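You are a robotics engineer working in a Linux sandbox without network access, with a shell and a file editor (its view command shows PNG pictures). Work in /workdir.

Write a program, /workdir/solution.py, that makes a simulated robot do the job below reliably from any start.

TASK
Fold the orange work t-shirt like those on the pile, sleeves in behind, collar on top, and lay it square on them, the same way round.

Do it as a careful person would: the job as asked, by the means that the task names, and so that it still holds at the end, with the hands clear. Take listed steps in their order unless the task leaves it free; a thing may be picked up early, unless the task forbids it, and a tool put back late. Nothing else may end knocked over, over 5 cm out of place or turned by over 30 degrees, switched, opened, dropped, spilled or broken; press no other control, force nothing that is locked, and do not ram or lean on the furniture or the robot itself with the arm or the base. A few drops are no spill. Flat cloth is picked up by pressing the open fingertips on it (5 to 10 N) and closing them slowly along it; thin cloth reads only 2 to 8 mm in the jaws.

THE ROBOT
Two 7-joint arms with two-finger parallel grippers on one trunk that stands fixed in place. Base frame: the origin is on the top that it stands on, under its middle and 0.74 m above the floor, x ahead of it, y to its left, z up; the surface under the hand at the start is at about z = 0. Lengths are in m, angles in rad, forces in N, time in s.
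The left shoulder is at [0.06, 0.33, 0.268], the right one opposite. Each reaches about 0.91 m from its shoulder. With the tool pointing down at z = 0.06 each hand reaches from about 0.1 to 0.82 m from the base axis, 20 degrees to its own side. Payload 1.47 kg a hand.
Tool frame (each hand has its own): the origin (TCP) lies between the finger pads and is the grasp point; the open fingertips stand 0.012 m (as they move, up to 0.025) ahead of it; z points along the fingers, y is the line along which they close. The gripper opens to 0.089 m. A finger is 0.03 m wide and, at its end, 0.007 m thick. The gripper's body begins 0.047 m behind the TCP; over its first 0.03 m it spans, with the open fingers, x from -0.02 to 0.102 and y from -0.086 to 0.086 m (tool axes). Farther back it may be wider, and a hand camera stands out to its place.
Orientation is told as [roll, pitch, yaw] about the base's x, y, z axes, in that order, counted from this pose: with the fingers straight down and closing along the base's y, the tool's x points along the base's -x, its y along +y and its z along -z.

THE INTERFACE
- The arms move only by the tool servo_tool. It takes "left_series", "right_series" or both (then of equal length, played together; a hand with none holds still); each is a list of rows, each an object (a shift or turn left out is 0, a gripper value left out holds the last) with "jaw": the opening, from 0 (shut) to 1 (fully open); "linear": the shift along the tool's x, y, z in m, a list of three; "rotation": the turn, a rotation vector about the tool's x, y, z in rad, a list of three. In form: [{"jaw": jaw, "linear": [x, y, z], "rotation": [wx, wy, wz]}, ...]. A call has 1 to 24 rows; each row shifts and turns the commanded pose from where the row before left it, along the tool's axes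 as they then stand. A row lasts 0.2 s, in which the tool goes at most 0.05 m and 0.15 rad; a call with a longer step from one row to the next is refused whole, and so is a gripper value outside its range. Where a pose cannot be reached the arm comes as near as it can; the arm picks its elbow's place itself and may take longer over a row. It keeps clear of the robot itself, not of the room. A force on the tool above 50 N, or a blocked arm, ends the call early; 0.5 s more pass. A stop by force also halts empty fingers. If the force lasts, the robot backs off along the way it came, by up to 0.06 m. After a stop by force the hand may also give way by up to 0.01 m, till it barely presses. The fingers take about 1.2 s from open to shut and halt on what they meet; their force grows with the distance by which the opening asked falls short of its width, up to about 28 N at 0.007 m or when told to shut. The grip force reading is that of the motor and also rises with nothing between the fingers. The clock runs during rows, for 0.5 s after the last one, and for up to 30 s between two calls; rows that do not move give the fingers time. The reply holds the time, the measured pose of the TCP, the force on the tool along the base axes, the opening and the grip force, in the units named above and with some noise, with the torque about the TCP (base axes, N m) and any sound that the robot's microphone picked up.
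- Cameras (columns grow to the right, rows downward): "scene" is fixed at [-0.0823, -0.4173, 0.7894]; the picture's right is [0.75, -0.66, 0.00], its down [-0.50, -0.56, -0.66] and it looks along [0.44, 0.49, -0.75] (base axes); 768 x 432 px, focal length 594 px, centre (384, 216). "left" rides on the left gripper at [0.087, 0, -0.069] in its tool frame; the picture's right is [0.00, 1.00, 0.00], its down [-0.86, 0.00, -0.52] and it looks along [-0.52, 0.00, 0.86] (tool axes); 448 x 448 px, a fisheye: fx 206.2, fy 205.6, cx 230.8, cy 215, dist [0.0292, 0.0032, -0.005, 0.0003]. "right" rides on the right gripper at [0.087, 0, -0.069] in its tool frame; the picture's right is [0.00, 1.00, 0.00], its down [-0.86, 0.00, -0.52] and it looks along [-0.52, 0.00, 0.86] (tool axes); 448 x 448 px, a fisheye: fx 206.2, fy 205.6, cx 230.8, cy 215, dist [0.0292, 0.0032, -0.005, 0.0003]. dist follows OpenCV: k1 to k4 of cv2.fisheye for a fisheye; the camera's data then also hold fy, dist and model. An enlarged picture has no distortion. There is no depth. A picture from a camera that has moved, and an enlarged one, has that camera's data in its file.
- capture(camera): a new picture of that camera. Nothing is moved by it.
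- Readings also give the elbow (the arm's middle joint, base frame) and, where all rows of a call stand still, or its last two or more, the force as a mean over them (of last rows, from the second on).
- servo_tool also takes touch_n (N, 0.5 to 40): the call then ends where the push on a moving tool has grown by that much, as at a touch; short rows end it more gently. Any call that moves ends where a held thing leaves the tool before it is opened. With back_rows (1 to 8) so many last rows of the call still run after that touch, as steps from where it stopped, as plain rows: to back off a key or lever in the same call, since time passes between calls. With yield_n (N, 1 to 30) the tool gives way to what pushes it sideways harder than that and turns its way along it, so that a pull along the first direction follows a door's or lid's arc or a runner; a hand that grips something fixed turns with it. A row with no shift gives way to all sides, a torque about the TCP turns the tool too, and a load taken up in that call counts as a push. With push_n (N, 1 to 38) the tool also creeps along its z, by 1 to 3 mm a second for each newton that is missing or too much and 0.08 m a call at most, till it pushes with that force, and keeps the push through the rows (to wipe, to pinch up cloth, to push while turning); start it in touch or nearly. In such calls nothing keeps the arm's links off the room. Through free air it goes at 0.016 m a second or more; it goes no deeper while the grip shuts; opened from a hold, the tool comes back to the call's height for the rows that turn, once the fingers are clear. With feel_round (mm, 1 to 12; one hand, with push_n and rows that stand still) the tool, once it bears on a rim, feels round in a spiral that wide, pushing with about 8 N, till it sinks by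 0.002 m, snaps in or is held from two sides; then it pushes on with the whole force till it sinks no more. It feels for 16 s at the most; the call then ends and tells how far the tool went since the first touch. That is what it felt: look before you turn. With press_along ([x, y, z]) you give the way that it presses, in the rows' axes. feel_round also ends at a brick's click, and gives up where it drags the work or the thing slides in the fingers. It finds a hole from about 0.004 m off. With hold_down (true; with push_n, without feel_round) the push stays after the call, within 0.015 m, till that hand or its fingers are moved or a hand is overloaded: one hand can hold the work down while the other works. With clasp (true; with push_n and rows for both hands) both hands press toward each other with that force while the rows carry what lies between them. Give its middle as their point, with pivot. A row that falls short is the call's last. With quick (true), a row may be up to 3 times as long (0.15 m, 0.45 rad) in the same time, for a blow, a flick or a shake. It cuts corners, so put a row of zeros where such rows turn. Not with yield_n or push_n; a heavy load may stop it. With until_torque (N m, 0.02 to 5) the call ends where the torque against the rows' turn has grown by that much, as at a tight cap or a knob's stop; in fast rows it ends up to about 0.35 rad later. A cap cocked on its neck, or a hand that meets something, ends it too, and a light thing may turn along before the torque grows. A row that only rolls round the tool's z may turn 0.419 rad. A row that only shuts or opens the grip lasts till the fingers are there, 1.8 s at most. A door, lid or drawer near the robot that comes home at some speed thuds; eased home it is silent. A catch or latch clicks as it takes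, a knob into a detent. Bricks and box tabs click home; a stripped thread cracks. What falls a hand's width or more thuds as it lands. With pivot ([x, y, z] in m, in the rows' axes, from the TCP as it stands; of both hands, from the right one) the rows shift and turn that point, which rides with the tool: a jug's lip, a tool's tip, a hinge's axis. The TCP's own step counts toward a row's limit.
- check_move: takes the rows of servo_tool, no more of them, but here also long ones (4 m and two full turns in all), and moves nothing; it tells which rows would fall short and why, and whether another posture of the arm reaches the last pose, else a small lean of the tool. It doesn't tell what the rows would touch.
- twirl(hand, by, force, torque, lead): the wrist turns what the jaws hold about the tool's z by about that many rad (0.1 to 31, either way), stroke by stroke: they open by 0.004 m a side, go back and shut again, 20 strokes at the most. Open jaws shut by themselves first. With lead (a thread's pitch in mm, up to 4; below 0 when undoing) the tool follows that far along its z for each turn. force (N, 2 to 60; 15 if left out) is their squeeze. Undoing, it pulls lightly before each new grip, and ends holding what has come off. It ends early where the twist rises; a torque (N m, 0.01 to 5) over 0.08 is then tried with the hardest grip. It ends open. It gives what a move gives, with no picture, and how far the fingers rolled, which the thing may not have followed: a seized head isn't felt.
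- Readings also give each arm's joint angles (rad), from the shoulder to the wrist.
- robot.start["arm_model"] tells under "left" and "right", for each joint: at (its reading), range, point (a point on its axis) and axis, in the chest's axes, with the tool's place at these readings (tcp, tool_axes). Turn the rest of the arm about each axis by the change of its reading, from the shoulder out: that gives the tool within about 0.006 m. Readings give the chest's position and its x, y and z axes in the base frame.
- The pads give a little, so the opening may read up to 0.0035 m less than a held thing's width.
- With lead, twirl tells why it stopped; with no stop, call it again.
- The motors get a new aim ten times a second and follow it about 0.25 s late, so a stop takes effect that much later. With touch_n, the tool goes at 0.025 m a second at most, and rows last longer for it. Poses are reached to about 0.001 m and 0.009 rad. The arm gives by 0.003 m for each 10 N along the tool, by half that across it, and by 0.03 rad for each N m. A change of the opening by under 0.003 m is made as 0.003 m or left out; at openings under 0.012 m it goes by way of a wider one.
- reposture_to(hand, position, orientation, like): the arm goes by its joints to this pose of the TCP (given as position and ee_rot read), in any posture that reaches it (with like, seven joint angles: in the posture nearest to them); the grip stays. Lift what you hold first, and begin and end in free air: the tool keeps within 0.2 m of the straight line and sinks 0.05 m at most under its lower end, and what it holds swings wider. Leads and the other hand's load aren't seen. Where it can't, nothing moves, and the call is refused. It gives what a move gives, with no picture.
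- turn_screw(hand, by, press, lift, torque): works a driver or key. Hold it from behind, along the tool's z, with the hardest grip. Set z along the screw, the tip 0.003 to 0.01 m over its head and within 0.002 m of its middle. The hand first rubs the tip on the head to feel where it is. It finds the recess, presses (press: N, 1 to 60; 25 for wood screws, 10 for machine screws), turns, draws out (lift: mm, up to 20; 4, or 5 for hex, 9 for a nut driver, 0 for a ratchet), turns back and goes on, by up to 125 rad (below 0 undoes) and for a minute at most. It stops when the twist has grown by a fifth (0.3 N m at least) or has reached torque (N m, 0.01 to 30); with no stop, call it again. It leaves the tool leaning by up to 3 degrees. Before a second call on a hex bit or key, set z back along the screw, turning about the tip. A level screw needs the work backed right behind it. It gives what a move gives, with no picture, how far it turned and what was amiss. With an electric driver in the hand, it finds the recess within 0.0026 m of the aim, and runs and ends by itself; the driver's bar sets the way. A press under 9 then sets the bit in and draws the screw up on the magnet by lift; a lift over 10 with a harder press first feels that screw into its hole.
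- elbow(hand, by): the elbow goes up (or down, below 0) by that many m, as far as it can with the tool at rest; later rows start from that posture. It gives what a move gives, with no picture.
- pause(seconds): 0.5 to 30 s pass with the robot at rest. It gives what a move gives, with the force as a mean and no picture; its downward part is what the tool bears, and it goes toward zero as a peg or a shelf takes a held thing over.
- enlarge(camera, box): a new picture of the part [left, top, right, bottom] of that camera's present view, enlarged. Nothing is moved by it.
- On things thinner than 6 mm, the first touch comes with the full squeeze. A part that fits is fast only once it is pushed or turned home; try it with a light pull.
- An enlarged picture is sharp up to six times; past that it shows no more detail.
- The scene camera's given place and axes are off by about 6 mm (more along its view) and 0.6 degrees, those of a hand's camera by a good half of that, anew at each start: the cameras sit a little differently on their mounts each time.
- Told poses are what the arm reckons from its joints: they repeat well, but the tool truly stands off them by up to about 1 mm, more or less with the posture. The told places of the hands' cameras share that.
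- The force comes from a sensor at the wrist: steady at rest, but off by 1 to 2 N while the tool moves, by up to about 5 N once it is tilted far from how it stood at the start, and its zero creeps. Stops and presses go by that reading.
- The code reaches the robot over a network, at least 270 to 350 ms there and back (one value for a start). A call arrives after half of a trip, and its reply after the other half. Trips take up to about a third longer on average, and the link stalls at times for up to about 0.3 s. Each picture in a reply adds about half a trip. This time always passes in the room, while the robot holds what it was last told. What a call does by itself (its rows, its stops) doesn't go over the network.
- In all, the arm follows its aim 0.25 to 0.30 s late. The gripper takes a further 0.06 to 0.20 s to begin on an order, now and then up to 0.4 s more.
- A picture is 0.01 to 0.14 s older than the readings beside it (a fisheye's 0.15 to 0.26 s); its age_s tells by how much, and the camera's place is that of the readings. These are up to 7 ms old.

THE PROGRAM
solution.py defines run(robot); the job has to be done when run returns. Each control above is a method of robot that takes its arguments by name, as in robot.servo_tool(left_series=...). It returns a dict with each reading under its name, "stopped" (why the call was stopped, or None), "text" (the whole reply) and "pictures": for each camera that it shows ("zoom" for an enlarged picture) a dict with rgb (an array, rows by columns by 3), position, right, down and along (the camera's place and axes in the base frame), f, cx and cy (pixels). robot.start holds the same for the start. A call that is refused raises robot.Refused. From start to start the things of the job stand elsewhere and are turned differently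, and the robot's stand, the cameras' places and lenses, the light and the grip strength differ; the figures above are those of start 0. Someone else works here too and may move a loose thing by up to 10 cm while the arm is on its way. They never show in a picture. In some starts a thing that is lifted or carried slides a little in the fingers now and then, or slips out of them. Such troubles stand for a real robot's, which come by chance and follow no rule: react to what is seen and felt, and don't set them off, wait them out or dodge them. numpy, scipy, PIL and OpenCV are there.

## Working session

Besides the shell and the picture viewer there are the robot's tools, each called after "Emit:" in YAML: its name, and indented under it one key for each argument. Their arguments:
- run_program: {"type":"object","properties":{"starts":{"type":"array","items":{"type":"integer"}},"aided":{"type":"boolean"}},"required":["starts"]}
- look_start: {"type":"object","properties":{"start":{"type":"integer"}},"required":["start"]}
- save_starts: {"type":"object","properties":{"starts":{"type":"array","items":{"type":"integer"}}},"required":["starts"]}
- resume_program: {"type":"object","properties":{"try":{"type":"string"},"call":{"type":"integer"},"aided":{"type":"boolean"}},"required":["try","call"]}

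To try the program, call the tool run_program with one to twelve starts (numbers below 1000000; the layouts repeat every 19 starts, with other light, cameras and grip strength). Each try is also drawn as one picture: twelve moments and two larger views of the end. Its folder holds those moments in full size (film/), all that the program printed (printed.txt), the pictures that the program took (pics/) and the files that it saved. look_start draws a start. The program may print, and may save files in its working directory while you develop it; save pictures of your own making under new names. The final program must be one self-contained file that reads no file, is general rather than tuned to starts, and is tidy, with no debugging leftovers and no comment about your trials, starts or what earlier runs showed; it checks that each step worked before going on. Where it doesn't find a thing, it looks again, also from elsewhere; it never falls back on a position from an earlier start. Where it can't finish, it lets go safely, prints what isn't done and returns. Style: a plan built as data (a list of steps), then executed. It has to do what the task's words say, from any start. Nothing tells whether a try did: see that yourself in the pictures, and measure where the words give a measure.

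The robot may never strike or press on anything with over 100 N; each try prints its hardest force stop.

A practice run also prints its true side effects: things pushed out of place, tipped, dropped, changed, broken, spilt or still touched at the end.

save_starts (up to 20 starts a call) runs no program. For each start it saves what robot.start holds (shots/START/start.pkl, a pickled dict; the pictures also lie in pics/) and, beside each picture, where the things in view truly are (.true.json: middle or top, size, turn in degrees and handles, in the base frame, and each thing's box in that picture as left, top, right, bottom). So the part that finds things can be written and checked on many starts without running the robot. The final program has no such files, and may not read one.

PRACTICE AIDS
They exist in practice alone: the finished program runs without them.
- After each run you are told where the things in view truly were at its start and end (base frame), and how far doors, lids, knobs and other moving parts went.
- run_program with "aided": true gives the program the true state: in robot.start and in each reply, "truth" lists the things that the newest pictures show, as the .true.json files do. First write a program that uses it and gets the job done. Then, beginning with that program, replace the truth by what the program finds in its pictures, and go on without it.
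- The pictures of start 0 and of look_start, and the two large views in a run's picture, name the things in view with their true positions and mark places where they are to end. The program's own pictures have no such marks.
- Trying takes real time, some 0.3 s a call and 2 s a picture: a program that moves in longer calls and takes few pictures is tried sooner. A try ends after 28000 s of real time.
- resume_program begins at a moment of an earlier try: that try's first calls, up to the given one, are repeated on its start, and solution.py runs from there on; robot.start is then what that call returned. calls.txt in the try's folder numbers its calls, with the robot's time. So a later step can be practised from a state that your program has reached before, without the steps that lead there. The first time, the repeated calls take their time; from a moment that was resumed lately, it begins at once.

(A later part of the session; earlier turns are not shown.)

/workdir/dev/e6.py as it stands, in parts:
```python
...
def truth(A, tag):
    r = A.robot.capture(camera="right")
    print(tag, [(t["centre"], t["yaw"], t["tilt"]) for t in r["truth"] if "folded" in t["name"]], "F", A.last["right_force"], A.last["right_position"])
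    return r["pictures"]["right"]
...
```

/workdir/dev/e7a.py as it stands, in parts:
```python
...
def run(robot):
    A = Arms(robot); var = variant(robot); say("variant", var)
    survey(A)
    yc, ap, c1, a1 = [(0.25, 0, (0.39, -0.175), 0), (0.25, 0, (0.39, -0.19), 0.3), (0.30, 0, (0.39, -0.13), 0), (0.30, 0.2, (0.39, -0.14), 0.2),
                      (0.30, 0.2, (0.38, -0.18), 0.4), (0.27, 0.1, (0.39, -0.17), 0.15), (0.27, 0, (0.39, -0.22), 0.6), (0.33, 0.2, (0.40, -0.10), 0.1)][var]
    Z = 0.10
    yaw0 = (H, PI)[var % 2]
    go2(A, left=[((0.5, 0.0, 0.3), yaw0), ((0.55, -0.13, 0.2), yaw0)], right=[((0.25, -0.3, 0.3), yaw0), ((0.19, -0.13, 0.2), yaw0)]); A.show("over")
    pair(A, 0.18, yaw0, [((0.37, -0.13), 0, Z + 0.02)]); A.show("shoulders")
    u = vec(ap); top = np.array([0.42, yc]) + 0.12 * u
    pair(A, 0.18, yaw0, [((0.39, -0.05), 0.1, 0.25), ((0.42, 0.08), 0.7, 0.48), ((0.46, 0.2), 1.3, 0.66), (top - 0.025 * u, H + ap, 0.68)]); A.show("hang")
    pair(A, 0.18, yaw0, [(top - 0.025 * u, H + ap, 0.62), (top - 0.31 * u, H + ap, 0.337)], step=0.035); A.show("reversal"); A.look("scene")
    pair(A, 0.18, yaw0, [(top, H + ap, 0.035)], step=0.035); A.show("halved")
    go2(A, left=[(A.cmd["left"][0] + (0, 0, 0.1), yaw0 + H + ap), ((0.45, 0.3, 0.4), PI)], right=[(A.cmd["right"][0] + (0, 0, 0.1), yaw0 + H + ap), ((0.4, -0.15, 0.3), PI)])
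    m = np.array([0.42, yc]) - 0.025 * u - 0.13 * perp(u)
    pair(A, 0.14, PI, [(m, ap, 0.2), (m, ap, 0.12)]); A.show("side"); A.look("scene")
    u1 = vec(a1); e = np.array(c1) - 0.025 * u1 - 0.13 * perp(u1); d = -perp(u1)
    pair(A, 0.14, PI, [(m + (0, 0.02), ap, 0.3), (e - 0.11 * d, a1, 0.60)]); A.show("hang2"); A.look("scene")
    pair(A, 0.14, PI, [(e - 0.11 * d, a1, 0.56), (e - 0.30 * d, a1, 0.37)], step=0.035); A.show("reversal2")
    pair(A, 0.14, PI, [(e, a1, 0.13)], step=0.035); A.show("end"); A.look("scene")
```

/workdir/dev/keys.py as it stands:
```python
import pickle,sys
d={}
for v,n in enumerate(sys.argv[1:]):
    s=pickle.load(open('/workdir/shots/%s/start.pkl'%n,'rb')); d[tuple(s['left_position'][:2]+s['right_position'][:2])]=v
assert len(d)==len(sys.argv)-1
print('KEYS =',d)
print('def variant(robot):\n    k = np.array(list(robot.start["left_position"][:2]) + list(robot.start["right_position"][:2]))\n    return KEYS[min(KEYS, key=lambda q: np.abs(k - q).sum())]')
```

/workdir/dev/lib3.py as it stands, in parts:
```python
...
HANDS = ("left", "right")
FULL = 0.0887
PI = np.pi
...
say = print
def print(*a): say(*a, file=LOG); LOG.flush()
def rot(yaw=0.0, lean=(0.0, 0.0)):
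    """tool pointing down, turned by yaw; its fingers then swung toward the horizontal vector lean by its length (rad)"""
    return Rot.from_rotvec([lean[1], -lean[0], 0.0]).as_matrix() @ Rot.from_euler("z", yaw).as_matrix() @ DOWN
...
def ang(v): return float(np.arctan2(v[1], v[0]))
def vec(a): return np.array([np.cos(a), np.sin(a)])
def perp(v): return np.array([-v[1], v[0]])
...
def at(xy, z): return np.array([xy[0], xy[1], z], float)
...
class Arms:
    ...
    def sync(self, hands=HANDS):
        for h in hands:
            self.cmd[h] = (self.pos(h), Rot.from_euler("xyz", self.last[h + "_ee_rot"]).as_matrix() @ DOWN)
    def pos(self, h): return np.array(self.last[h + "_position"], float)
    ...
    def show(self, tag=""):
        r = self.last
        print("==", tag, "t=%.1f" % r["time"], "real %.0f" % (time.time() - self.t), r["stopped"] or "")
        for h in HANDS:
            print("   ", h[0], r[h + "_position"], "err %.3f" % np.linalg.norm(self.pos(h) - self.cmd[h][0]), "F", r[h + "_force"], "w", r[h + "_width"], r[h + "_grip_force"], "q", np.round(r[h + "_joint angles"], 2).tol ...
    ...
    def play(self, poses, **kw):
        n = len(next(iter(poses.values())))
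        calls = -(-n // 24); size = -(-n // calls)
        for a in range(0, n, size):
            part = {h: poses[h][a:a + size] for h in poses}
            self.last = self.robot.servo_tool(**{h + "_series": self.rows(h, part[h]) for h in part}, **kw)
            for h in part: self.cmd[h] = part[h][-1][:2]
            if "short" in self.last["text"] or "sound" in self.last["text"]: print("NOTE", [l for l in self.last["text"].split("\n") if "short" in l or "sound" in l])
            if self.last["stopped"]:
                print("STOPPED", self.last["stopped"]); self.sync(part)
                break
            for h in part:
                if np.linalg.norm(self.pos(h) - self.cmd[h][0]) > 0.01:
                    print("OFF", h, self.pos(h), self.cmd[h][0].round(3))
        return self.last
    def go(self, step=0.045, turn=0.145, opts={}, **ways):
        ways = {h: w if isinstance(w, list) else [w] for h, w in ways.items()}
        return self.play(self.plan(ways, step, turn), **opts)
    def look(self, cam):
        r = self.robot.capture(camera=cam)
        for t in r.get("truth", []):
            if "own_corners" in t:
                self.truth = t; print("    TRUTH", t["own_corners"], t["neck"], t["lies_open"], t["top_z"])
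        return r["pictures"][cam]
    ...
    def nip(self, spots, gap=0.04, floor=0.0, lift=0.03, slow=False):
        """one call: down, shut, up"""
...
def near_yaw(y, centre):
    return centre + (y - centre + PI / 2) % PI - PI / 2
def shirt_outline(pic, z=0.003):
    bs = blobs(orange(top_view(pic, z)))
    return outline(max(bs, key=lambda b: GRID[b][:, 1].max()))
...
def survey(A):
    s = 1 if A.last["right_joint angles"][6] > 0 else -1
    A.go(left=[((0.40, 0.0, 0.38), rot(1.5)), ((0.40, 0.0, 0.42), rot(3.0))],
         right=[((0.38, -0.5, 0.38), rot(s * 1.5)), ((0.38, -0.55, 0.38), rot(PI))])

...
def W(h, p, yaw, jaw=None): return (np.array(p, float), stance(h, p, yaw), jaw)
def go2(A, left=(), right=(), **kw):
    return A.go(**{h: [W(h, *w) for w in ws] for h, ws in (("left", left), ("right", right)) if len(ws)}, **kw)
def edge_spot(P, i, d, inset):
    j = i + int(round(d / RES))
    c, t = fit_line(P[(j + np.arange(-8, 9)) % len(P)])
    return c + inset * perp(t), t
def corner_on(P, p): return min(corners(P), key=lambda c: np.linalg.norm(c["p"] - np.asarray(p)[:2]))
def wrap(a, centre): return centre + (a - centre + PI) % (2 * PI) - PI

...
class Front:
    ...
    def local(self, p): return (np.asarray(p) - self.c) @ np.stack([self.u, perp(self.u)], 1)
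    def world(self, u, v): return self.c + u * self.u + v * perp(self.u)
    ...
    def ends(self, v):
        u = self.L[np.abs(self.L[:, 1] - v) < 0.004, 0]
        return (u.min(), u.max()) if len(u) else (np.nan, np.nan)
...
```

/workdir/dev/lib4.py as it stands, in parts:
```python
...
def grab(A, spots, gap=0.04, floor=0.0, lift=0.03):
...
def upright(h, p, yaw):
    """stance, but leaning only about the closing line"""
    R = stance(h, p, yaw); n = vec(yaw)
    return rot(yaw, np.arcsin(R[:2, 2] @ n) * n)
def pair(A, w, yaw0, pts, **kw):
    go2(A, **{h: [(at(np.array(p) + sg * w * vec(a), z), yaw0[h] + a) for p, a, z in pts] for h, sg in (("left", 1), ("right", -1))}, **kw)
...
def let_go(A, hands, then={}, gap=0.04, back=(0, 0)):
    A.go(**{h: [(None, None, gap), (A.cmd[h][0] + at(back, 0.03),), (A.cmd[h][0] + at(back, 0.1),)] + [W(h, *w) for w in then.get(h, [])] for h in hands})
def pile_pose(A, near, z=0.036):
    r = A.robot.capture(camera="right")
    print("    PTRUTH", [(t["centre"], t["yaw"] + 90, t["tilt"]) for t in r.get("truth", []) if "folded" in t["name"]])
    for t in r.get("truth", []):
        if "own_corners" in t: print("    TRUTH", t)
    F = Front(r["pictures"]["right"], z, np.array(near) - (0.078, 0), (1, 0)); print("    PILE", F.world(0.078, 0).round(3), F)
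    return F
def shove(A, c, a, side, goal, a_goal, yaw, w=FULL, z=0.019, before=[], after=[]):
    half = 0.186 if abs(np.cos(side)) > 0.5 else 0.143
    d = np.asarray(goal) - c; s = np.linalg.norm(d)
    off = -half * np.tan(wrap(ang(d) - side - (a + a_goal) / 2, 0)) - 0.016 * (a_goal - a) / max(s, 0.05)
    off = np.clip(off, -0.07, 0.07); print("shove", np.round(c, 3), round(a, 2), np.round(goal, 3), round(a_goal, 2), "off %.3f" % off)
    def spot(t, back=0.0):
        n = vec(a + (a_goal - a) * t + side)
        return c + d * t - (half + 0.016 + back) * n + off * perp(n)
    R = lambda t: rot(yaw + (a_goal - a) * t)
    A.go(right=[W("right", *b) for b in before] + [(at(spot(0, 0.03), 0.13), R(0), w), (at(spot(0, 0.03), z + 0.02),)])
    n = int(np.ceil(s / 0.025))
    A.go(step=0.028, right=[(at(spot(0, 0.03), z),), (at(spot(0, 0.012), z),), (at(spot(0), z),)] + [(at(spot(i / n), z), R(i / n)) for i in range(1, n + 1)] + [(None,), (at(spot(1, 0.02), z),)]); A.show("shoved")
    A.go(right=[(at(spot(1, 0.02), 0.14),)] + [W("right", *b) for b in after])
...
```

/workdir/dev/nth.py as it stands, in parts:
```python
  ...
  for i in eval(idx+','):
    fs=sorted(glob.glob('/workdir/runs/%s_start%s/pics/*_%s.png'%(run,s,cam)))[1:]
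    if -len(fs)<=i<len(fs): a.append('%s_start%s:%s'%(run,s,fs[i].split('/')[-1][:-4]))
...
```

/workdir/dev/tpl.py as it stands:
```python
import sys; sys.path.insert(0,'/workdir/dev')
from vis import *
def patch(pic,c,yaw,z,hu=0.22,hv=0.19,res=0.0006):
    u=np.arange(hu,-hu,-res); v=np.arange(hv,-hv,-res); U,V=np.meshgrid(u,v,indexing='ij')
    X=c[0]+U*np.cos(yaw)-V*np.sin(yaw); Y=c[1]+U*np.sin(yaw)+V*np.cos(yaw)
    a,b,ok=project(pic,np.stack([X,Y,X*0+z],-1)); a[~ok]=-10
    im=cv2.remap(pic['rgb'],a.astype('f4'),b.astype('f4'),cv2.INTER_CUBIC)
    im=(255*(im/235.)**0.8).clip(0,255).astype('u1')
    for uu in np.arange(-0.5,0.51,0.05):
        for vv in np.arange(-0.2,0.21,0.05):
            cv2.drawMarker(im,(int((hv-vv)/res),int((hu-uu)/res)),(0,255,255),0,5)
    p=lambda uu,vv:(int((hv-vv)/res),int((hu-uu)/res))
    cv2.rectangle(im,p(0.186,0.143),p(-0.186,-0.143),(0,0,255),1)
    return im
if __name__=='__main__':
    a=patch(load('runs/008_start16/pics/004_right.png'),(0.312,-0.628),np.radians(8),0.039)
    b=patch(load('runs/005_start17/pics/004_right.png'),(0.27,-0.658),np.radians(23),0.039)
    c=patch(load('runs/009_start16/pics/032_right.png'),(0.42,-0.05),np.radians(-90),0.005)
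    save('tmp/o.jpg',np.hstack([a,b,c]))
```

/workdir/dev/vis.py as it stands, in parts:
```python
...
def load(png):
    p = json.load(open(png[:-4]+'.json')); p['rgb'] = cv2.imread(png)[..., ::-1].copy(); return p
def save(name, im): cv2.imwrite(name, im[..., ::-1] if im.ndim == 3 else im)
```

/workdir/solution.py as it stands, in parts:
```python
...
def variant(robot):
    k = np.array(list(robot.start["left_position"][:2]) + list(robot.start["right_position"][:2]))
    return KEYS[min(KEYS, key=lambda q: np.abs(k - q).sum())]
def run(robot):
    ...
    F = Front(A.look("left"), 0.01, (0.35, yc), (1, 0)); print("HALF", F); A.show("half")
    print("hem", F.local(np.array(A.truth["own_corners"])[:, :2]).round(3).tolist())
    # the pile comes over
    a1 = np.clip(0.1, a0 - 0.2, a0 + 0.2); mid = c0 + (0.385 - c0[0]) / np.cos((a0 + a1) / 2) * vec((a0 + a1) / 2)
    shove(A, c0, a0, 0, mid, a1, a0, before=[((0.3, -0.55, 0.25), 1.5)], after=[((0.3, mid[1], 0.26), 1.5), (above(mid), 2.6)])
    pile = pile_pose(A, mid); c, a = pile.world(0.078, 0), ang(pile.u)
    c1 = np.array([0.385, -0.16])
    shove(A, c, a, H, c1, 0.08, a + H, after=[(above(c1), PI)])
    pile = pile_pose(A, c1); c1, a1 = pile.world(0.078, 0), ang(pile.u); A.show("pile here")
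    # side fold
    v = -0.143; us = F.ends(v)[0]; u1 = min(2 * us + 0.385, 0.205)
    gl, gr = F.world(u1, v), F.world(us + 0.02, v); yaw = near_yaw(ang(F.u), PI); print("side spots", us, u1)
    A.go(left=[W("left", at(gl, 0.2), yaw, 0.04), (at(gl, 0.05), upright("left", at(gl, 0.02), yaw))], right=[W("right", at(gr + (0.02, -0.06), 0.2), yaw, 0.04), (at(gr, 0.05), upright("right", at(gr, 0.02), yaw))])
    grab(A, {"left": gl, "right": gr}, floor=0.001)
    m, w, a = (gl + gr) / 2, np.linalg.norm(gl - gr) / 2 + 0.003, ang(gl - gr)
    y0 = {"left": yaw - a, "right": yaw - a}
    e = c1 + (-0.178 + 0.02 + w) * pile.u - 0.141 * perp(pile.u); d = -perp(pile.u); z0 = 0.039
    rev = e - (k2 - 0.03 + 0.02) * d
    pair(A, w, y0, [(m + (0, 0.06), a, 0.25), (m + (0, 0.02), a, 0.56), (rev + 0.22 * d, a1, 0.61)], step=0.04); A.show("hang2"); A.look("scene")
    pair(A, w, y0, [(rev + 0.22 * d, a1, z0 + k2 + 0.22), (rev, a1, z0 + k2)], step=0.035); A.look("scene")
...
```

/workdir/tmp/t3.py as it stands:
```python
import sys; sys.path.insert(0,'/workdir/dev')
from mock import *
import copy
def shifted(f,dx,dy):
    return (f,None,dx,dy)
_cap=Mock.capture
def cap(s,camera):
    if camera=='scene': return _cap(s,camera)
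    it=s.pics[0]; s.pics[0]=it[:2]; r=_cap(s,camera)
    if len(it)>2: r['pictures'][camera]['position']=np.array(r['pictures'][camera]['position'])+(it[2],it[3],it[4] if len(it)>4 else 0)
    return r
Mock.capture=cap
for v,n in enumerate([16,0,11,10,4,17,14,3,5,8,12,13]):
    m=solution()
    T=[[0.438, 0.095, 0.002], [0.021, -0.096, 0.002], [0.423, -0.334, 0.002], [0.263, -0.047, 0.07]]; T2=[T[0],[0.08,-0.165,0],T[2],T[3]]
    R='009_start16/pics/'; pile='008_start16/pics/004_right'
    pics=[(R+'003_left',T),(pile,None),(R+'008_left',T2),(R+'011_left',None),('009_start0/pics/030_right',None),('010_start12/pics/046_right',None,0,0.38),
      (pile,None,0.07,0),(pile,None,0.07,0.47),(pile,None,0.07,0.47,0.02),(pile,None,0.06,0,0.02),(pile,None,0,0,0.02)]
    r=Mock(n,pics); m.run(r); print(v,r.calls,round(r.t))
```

View /workdir/tmp/o.jpg

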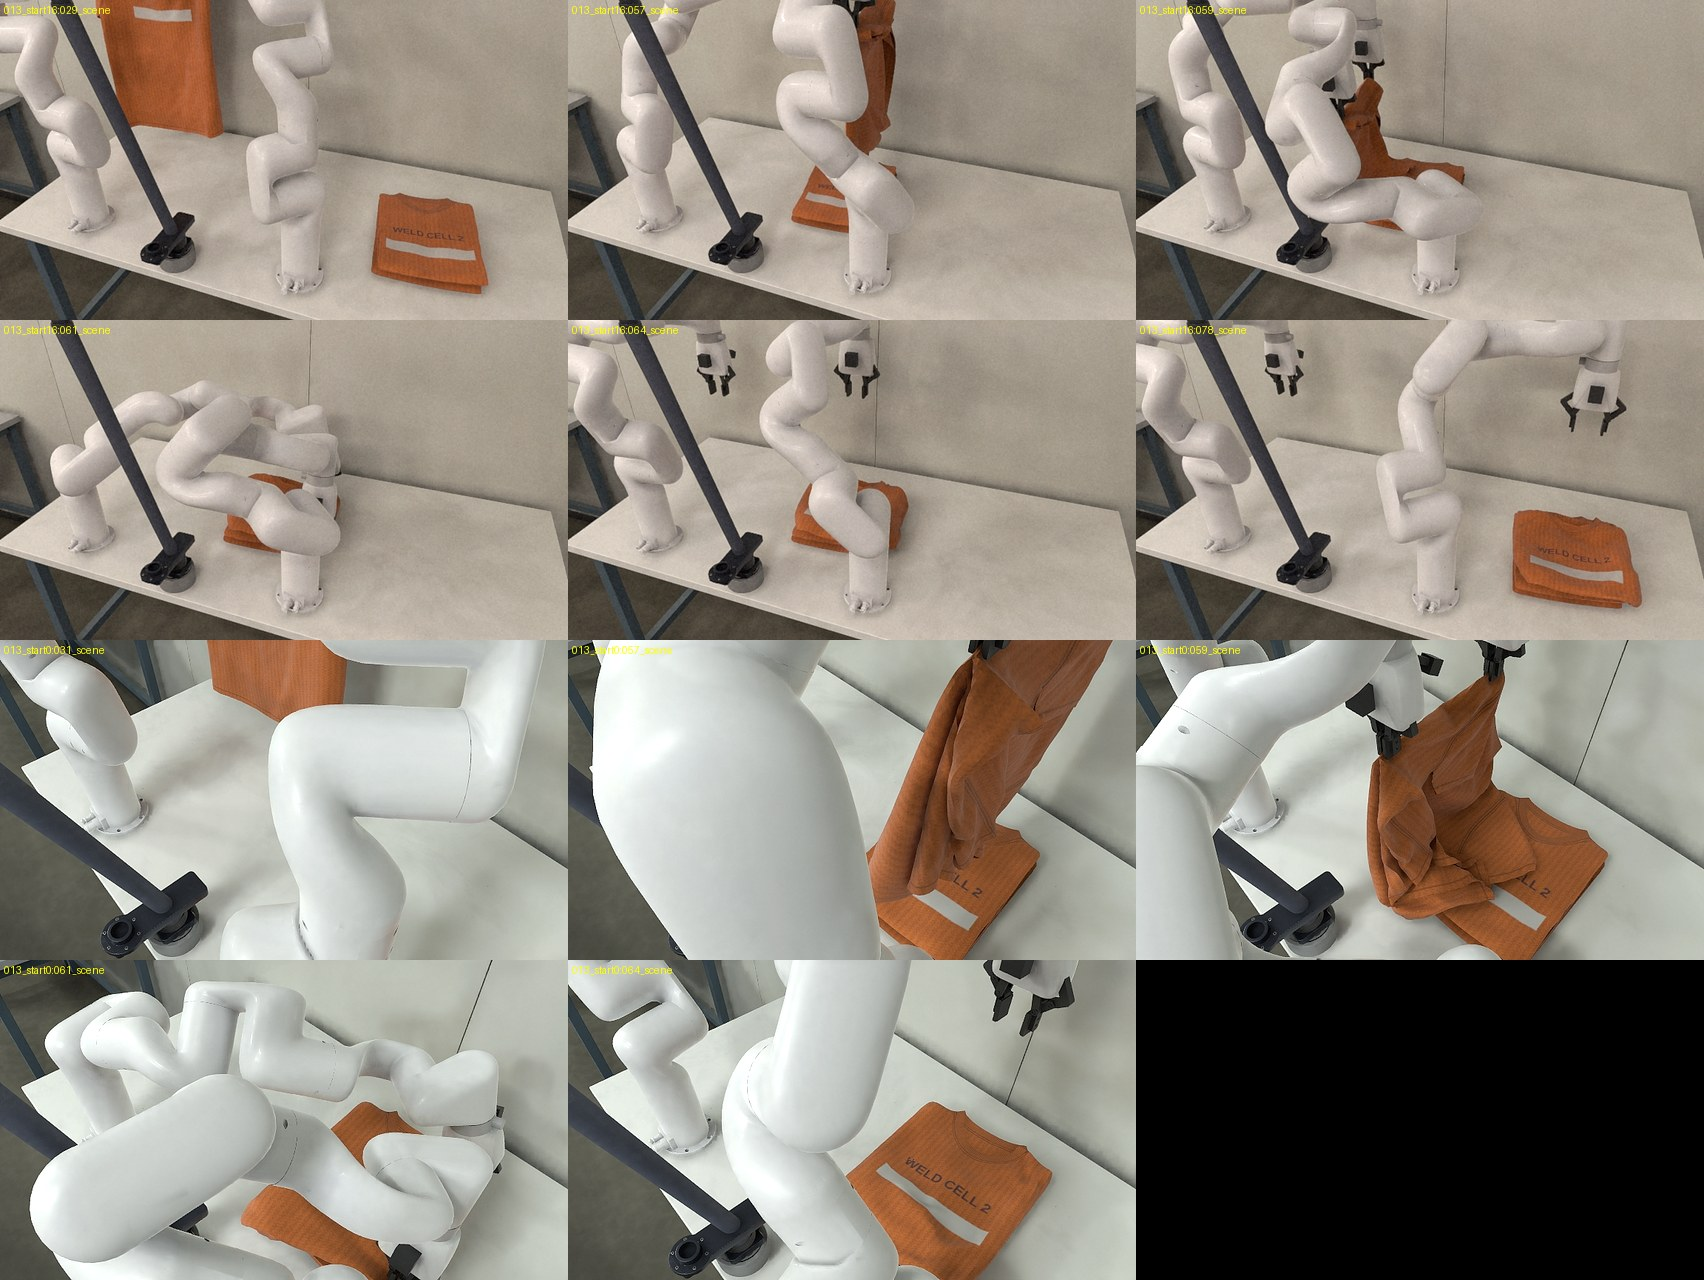

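```bash
cd /workdir; cat > dev/stack.py <<'E'
import sys, glob, re; sys.path.insert(0,'/workdir/dev')
from vis import *
from tpl import patch
# usage: stack.py run cols index starts...  index into the right camera's pile pictures (PTRUTH lines)
run, cols, idx = sys.argv[1], int(sys.argv[2]), eval(sys.argv[3]+',')
ims=[]
for s in sys.argv[4:]:
    d='/workdir/runs/%s_start%s/'%(run,s)
    T=[eval(l.split('PTRUTH')[1]) for l in open(d+'log.txt') if 'PTRUTH' in l]
    fs=sorted(glob.glob(d+'pics/*_right.png'))[1:]
    for i in idx:
        if not -len(T)<=i<len(T) or not T[i]: continue
        c,a,_=max(T[i],key=lambda t:t[0][2])
        im=patch(load(fs[i]),c,np.radians(a),0.052,0.26,0.2,0.001)
        cv2.putText(im,'%s:%s'%(s,fs[i].split('/')[-1][:3]),(5,18),0,0.6,(255,255,255),1); ims.append(im)
while len(ims)%cols: ims.append(ims[0]*0)
save('/workdir/tmp/o.jpg',np.vstack([np.hstack(ims[i:i+cols]) for i in range(0,len(ims),cols)]))
E
python3 dev/stack.py 013 5 4 16 0 11 10 4 17 14 5 8 13
```

```text
(no output)
```

View /workdir/tmp/o.jpg

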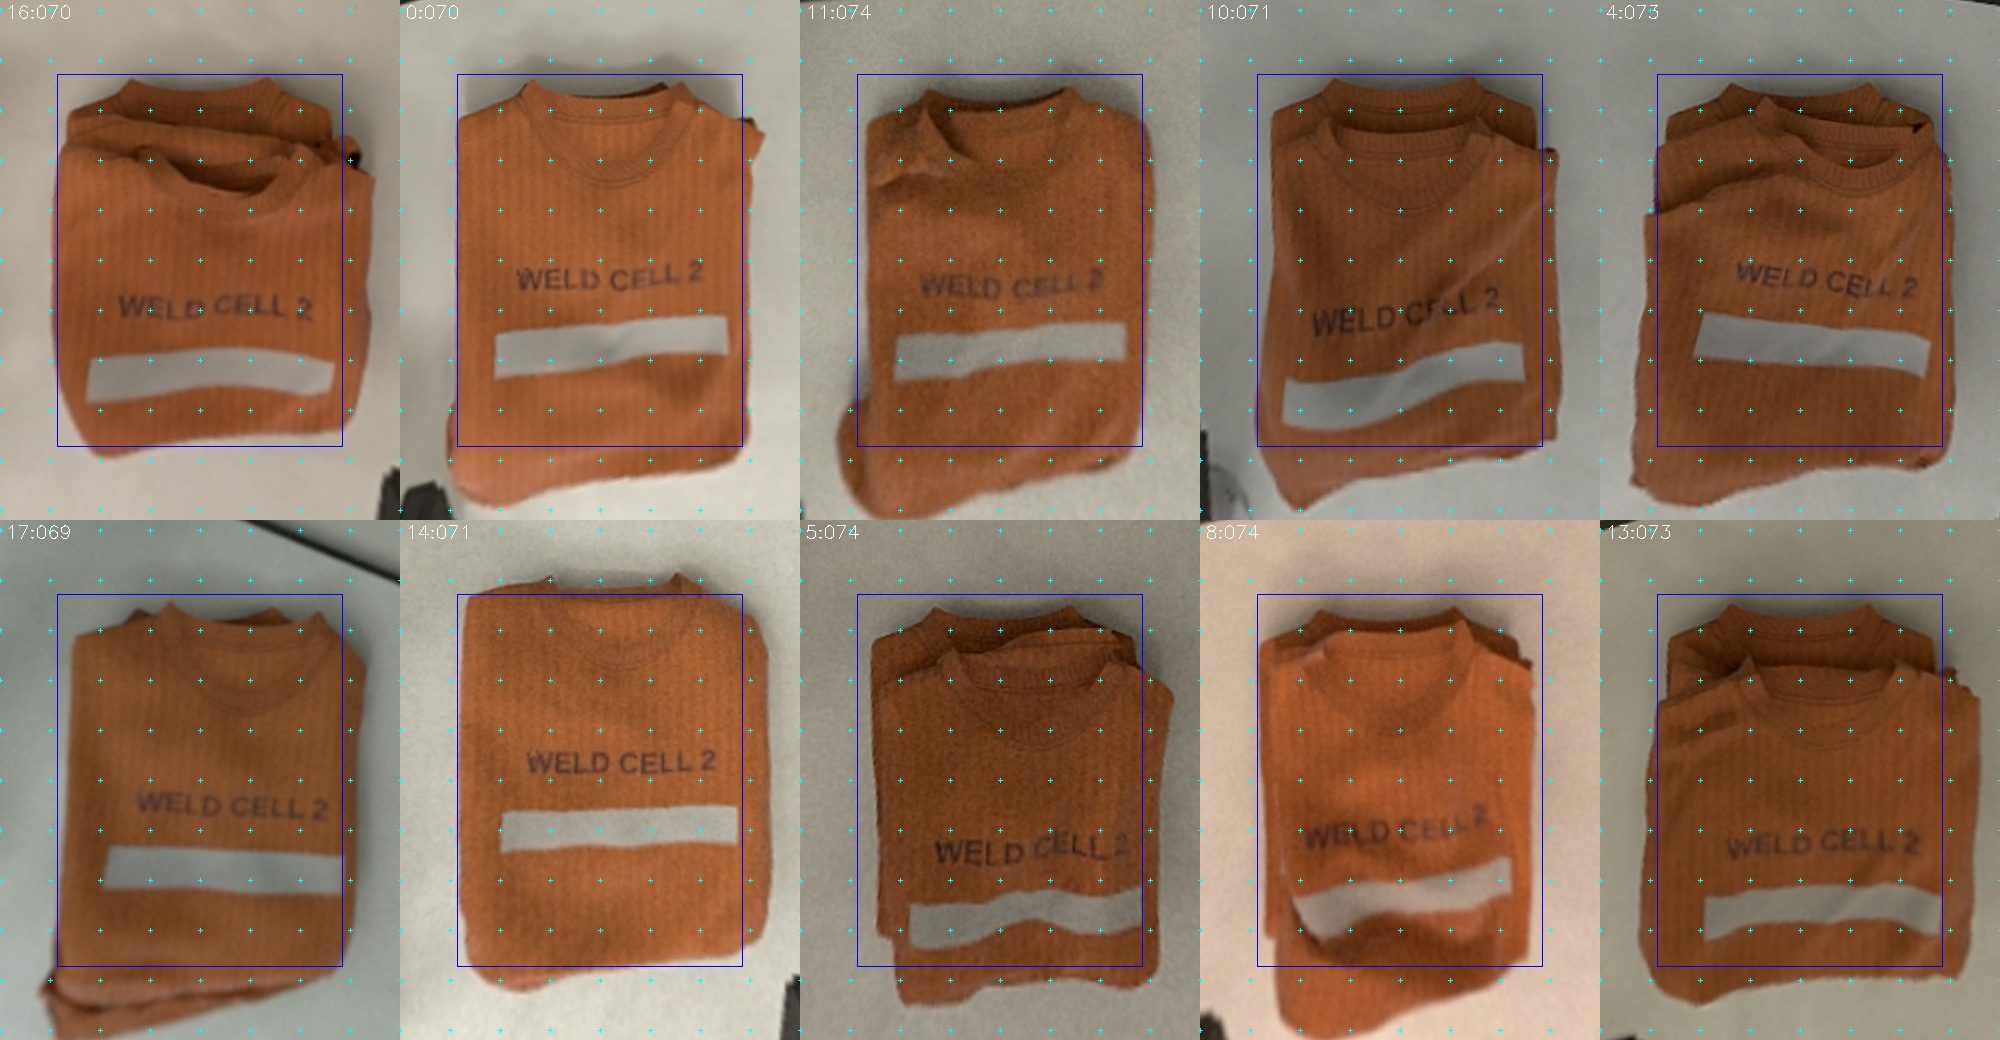

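```bash
cd /workdir; python3 - <<'E'
s=open('dev/lib3.py').read()
s=s.replace("""                    print("OFF", h, self.pos(h), self.cmd[h][0].round(3))
""","""                    print("OFF", h, self.pos(h), self.cmd[h][0].round(3))
            if "short by" in self.last["text"]: self.sync([h for h in part if h + " hand out of reach" in self.last["text"]])
""")
open('dev/lib3.py','w').write(s)
s=open('dev/lib4.py').read()
a=s.index("def shove"); 
s=s[:a]+'''def shove(A, c, a, side, goal, a_goal, before=[], after=[], z=0.019):
    half = 0.186 if abs(np.cos(side)) > 0.5 else 0.143
    d = np.asarray(goal) - c; s = np.linalg.norm(d)
    n = int(np.ceil(s / 0.022)); t = np.linspace(0, 1, n + 1)
    swerve = np.clip(wrap(ang(d) - side - (a + a_goal) / 2, 0), -0.5 * s, 0.5 * s)
    head = a + side + (a_goal - a) * t + 6 * t * (1 - t) * swerve
    N = vec(head).T
    path = np.vstack([(0, 0), np.cumsum((N[1:] + N[:-1]) / 2 * s / n, 0)])
    path = c + path + t[:, None] * (d - path[-1])
    off = np.clip(-0.016 * (a_goal - a) / s, -0.035, 0.035); print("shove", np.round(c, 3), round(a, 2), np.round(goal, 3), round(a_goal, 2), "off %.3f swerve %.2f" % (off, swerve))
    spot = lambda i, back=0.0: path[i] - (half + 0.016 + back) * N[i] + off * perp(N[i])
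    A.go(right=[W("right", *b) for b in before] + [(at(spot(0, 0.018), 0.13), rot(head[0]), FULL), (at(spot(0, 0.018), z + 0.02),)])
    A.go(step=0.04, right=[(at(spot(0, 0.018), z),), (at(spot(0, 0.006), z),)] + [(at(spot(i), z), rot(head[i])) for i in range(n + 1)] + [(None,), (at(spot(n, 0.025), z),)]); A.show("shoved")
    A.go(right=[(at(spot(n, 0.025), 0.14),)] + [W("right", *b) for b in after])
def above(c, z=0.42): return (min(c[0] + 0.08, 0.44), c[1], z)
'''
s=s.replace("""        if "own_corners" in t: print("    TRUTH", t)""","""        if "own_corners" in t: print("    TRUTH", t["own_corners"], t["neck"], t["lies_open"], t["top_z"], t["corners"])""")
open('dev/lib4.py','w').write(s)
E
cat > dev/e8.py <<'E'
def run(robot):
    A = Arms(robot); var = variant(robot); say("variant", var)
    #      shoulder v, k half (over the pinch's u), drag, pinch u, shear
    vs, k1, drag, u1, shear = [(0.185, 0.135, 1, 0.165, 0.025), (0.15, 0.135, 1, 0.165, 0.025), (0.17, 0.135, 1, 0.165, 0.025), (0.185, 0.125, 1, 0.18, 0.025),
                               (0.15, 0.125, 1, 0.18, 0.025), (0.17, 0.125, 1, 0.18, 0.035), (0.185, 0.135, 0, 0.15, 0.035), (0.15, 0.135, 0, 0.15, 0.035),
                               (0.17, 0.145, 1, 0.15, 0.015), (0.185, 0.125, 2, 0.165, 0.015), (0.15, 0.125, 2, 0.165, 0.015), (0.17, 0.135, 2, 0.165, 0.035)][var]
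    say(vs, k1, drag, u1, shear); db = 0.10
    survey(A)
    PL = shirt_outline(A.look("left"))
    s = corner_on(PL, A.truth["own_corners"][2])
    pile = pile_pose(A, (0.25, -0.63)); c0, a0 = pile.world(0.078, 0), ang(pile.u)
    g, t = edge_spot(PL, s["i"], 0.18, 0.018)
    ys = near_yaw(ang(t) + H, PI + 0.3)
    go2(A, right=[(at(g, 0.12), ys, 0.04), (at(g, 0.045), ys)], left=[((0.3, 0.17, 0.36), 2.6)])
    A.nip({"right": g})
    go2(A, step=0.04, right=[((0.5, -0.19, 0.16), ys - 0.4), ((0.55, -0.16, 0.34), 2.3)]); A.show("pulled")
    P = shirt_outline(A.look("left"))
    b = corner_on(P, A.truth["own_corners"][1])
    while edge_spot(P, b["i"], -db, 0.016)[0][1] < -0.17: db += 0.01
    g, t = edge_spot(P, b["i"], -db, 0.016); yaw = near_yaw(ang(t) + H, 2.7); print(b, g, yaw, db)
    go2(A, left=[(at(g + [0.02, 0.02], 0.2), yaw, 0.04), (at(g, 0.09), yaw)]); A.show("over B")
    P = shirt_outline(A.look("left")); b = corner_on(P, b["p"])
    g2, t = edge_spot(P, b["i"], -db, 0.016); print(g, g2)
    A.nip({"left": g2 if np.linalg.norm(g2 - g) < 0.025 else g})
    yl = 0.42; yr = yl - 0.586; up = db - 0.036; zl = 0.68 - db
    go2(A, left=[((0.3, 0.17, 0.22), 2.0), ((0.34, yl - 0.07, 0.42), H), ((0.36, yl, zl + 0.01), H)],
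        right=[((0.45, -0.18, 0.38), 1.9), ((0.36, yr, 0.5), H), ((0.36, yr, zl + 0.01 + up), H)])
    go2(A, step=0.035, left=[((0.50, yl, zl - 0.07), H), ((0.61, yl, zl - 0.16), H), ((0.185 + up, yl, 0.03), H)],
        right=[((0.50, yr, zl - 0.07 + up), H), ((0.60, yr, zl - 0.16 + up), H), ((0.175, yr, 0.03), H)]); A.show("laid")
    let_go(A, HANDS, {"left": [((0.45, 0.25, 0.3), 2.3), ((0.44, 0.04, 0.44), PI)], "right": [((0.2, -0.24, 0.15), H)]})
    F = Front(A.look("left"), 0.005, (0.38, 0.02), (0, -1)); print("LAID", F); A.show("looked")
    def spot(v):
        i = np.argmin(np.linalg.norm(F.P - F.tips[int(v < 0)], axis=1))
        return edge_spot(F.P, i, np.sign(v) * ((abs(v) - 0.075) / 0.92 + 0.005), 0.016)[0]
    yaw = near_yaw(ang(F.u), H); gl, gr = spot(vs), spot(-vs)
    A.go(left=[W("left", at(gl, 0.12), yaw), (at(gl, 0.05), upright("left", at(gl, 0.02), yaw))], right=[W("right", at(gr, 0.12), yaw), (at(gr, 0.05), upright("right", at(gr, 0.02), yaw))])
    grab(A, {"left": gl, "right": gr})
    print("spots", F.local(gl), F.local(gr))
    m, w, a = (gl + gr) / 2, max(np.linalg.norm(gl - gr) / 2, vs - 0.008), ang(gl - gr)
    y0 = {"left": yaw - a, "right": yaw - a}
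    up = 0.255 - 0.44 * (vs - 0.075) - 0.016; Lh = up + 0.435; k = up + k1
    yc = 0.29; xe = 0.31 + up; xr = xe - (k - 0.02); p = lambda x: (x, yc)
    pair(A, w, y0, [(m + (0.02, 0.12), a + 0.1, 0.25), ((0.43, 0.12), 0.7, 0.48), ((0.5, 0.24), 1.3, Lh + 0.03), (p(0.60), H, Lh + 0.03)], step=0.04); A.show("hang"); A.look("scene")
    way = [[(p(xr + 0.38), H, Lh + 0.03)], [(p(0.58), H, Lh), (p(0.47), H, Lh - 0.04)], [(p(0.59), H, Lh - 0.02), (p(0.44), H, Lh - 0.035)]][drag]
    pair(A, w, y0, way + [(p(xr), H, k)], step=0.035); A.show("reversal"); A.look("left"); A.look("right")
    pair(A, w, y0, [(p(xe), H, 0.035)], step=0.035); A.show("halved")
    let_go(A, HANDS, {"left": [((0.44, yc, 0.44), PI)], "right": [((0.42, -0.15, 0.3), PI)]})
    F = Front(A.look("left"), 0.01, (0.33, yc), (1, 0)); print("HALF", F); A.show("half")
    print("hem", F.local(np.array(A.truth["own_corners"])[:, :2]).round(3).tolist())
    # the pile comes over
    a1 = np.clip(0.0, a0 - 0.2, a0 + 0.2); mid = c0 + (0.36 - c0[0]) / np.cos((a0 + a1) / 2) * vec((a0 + a1) / 2)
    shove(A, c0, a0, 0, mid, a1, before=[((0.3, -0.55, 0.25), 1.5)], after=[((0.3, mid[1], 0.26), 1.5), (above(mid, 0.38), 2.6)])
    pile = pile_pose(A, mid); c, a = pile.world(0.078, 0), ang(pile.u)
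    c1 = np.array([0.385, -0.16])
    shove(A, c, a, H, c1, 0.08, after=[(above(c1), PI)])
    pile = pile_pose(A, c1); c1, a1 = pile.world(0.078, 0), ang(pile.u); A.show("pile here")
    # side fold
    v = -0.143; us = F.ends(v)[0]; u1 = min(u1, 2 * us + 0.375)
    gl, gr = F.world(u1, v), F.world(us + 0.022, v); yaw = near_yaw(ang(F.u), PI); print("side spots", us, u1)
    A.go(left=[W("left", at(gl, 0.2), yaw, 0.04), (at(gl, 0.05), upright("left", at(gl, 0.02), yaw))], right=[W("right", at(gr + (0.02, -0.06), 0.2), yaw, 0.04), (at(gr, 0.05), upright("right", at(gr, 0.02), yaw))])
    grab(A, {"left": gl, "right": gr}, floor=0.001)
    m, w, a = (gl + gr) / 2, np.linalg.norm(gl - gr) / 2 + 0.002, ang(gl - gr)
    y0 = {"left": yaw - a, "right": yaw - a}
    um = (u1 + us + 0.022) / 2 - (0.255 + us) / 2 + 0.005
    q = lambda v, du=shear: c1 + (um + du) * pile.u + v * perp(pile.u); z0 = 0.039; k2 = 0.305
    pair(A, w, y0, [(m + (0, 0.06), a, 0.25), (m + (0, 0.02), a, 0.54), (q(-0.11), a1, 0.58)], step=0.04); A.show("hang2"); A.look("scene")
    pair(A, w, y0, [(q(-0.09), a1, z0 + 0.50), (q(0.03), a1, z0 + 0.43), (q(0.173), a1, z0 + k2)], step=0.035); A.look("left")
    pair(A, w, y0, [(q(-0.122, 0), a1, z0 + 0.035)], step=0.03); A.show("tucked")
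    let_go(A, HANDS, {"left": [((0.48, 0.05, 0.3), PI), ((0.42, 0.3, 0.36), PI)], "right": [((0.3, -0.33, 0.25), PI), (above(c1, 0.46), PI)]})
    try:
        G = pile_pose(A, c1, 0.052); A.show("stack")
        L = pile.local(G.P) - (0.078, 0); print("BOX", L.min(0).round(3), L.max(0).round(3), "stripe", pile.local(G.c).round(3))
        rel = G.local(c1), a1 - ang(G.u)
        t = max(0.305 - c0[0], 0) / np.cos(a0); mid = c0 + t * vec(a0); am = min(a0, 0.09)
        shove(A, c1, a1, 3 * H, mid, am, after=[(above(mid), PI)])
        G = pile_pose(A, mid, 0.052); c, a = G.world(*rel[0]), ang(G.u) + rel[1]
        if (c - c0) @ vec(a) > 0.015:
            shove(A, c, a, PI, c0, a0, after=[(above(c0), PI)])
            G = pile_pose(A, c0, 0.052)
        print("HOME", G.world(*rel[0]) - c0, ang(G.u) + rel[1] - a0); A.show("end"); A.look("scene")
    except ValueError as e: say("ERR", e)
E
(cat dev/lib3.py dev/lib4.py; python3 dev/keys.py 16 0 11 10 4 17 14 3 5 8 12 13; cat dev/e8.py) > solution.py
sed -i "s#('010_start12/pics/046_right',None,0,0.38),#(pile,None),(pile,None),('013_start11/pics/036_left',None,-0.03,0),#; s#(pile,None,0.07,0.47),#(pile,None,0.07,0.47),(pile,None),#" tmp/t3.py; python3 tmp/t3.py | tail -3; grep -v "^    [lr] \|sides\|ends\|TRUTH" tmp/log.txt | cut -c1-150
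```

```text
variant 11
0.17 0.135 2 0.165 0.035
11 41 146
    PILE [ 0.314 -0.625] c [237, -637] ang 8.6 stripe [231, 37] tips [[256, 70], [257, -70]]
== nipped t=12.4 real 0 
== pulled t=15.2 real 0 
{'i': np.int64(442), 'p': array([ 0.0804452 , -0.16270613]), 'back': array([0.42241281, 0.90640356]), 'fwd': array([ 0.90742232, -0.42021987]), 'angle
== over B t=18.6 real 0 
[ 0.13760396 -0.07930462] [ 0.13544715 -0.08208107]
== nipped t=21.5 real 0 
== laid t=33.6 real 0 
LAID c [371, 17] ang -92.0 stripe [230, 35] tips [[247, 76], [252, -76]]
== looked t=37.9 real 0 
== pressed t=43.7 real 0 
== grabbed t=45.3 real 0 
spots [0.17796506 0.15798428] [ 0.19369279 -0.16957066]
== hang t=52.2 real 0 
== reversal t=57.2 real 0 
== halved t=61.7 real 0 
HALF c [329, 303] ang -2.7 stripe [228, 38] tips [[243, 74], [248, -74]]
== half t=64.9 real 1 
hem [[0.118, -0.203], [-0.227, -0.48], [0.124, -0.632], [-0.05, -0.353]]
shove [ 0.314 -0.625] 0.15 [ 0.36  -0.622] 0.0 off 0.035 swerve -0.00
== shoved t=74.6 real 1 
    PILE [ 0.384 -0.625] c [307, -637] ang 8.6 stripe [231, 37] tips [[256, 70], [257, -70]]
shove [ 0.384 -0.625] 0.15 [ 0.385 -0.16 ] 0.08 off 0.002 swerve -0.12
== shoved t=90.3 real 1 
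    PILE [ 0.384 -0.155] c [307, -167] ang 8.7 stripe [231, 37] tips [[256, 70], [257, -70]]
== pile here t=93.9 real 1 
side spots -0.11676884165824919 0.14146231668350162
== pressed t=99.5 real 1 
== grabbed t=101.2 real 1 
== hang2 t=108.1 real 1 
== tucked t=116.0 real 1 
    PILE [ 0.382 -0.156] c [305, -168] ang 8.6 stripe [233, 38] tips [[258, 70], [259, -70]]
== stack t=120.6 real 1 
BOX [-0.172 -0.141] [0.179 0.142] stripe [-0.002 -0.   ]
shove [ 0.384 -0.155] 0.15 [ 0.314 -0.625] 0.09 off 0.002 swerve -0.24
== shoved t=132.1 real 1 
    PILE [ 0.372 -0.626] c [295, -638] ang 8.6 stripe [233, 38] tips [[258, 70], [259, -70]]
shove [ 0.374 -0.625] 0.15 [ 0.314 -0.625] 0.15 off 0.000 swerve -0.03
== shoved t=141.9 real 1 
    PILE [ 0.312 -0.626] c [235, -638] ang 8.6 stripe [233, 38] tips [[258, 70], [259, -70]]
HOME [-6.87473696e-05 -8.98630367e-05] 0.000376781735815096
== end t=145.0 real 1 
```

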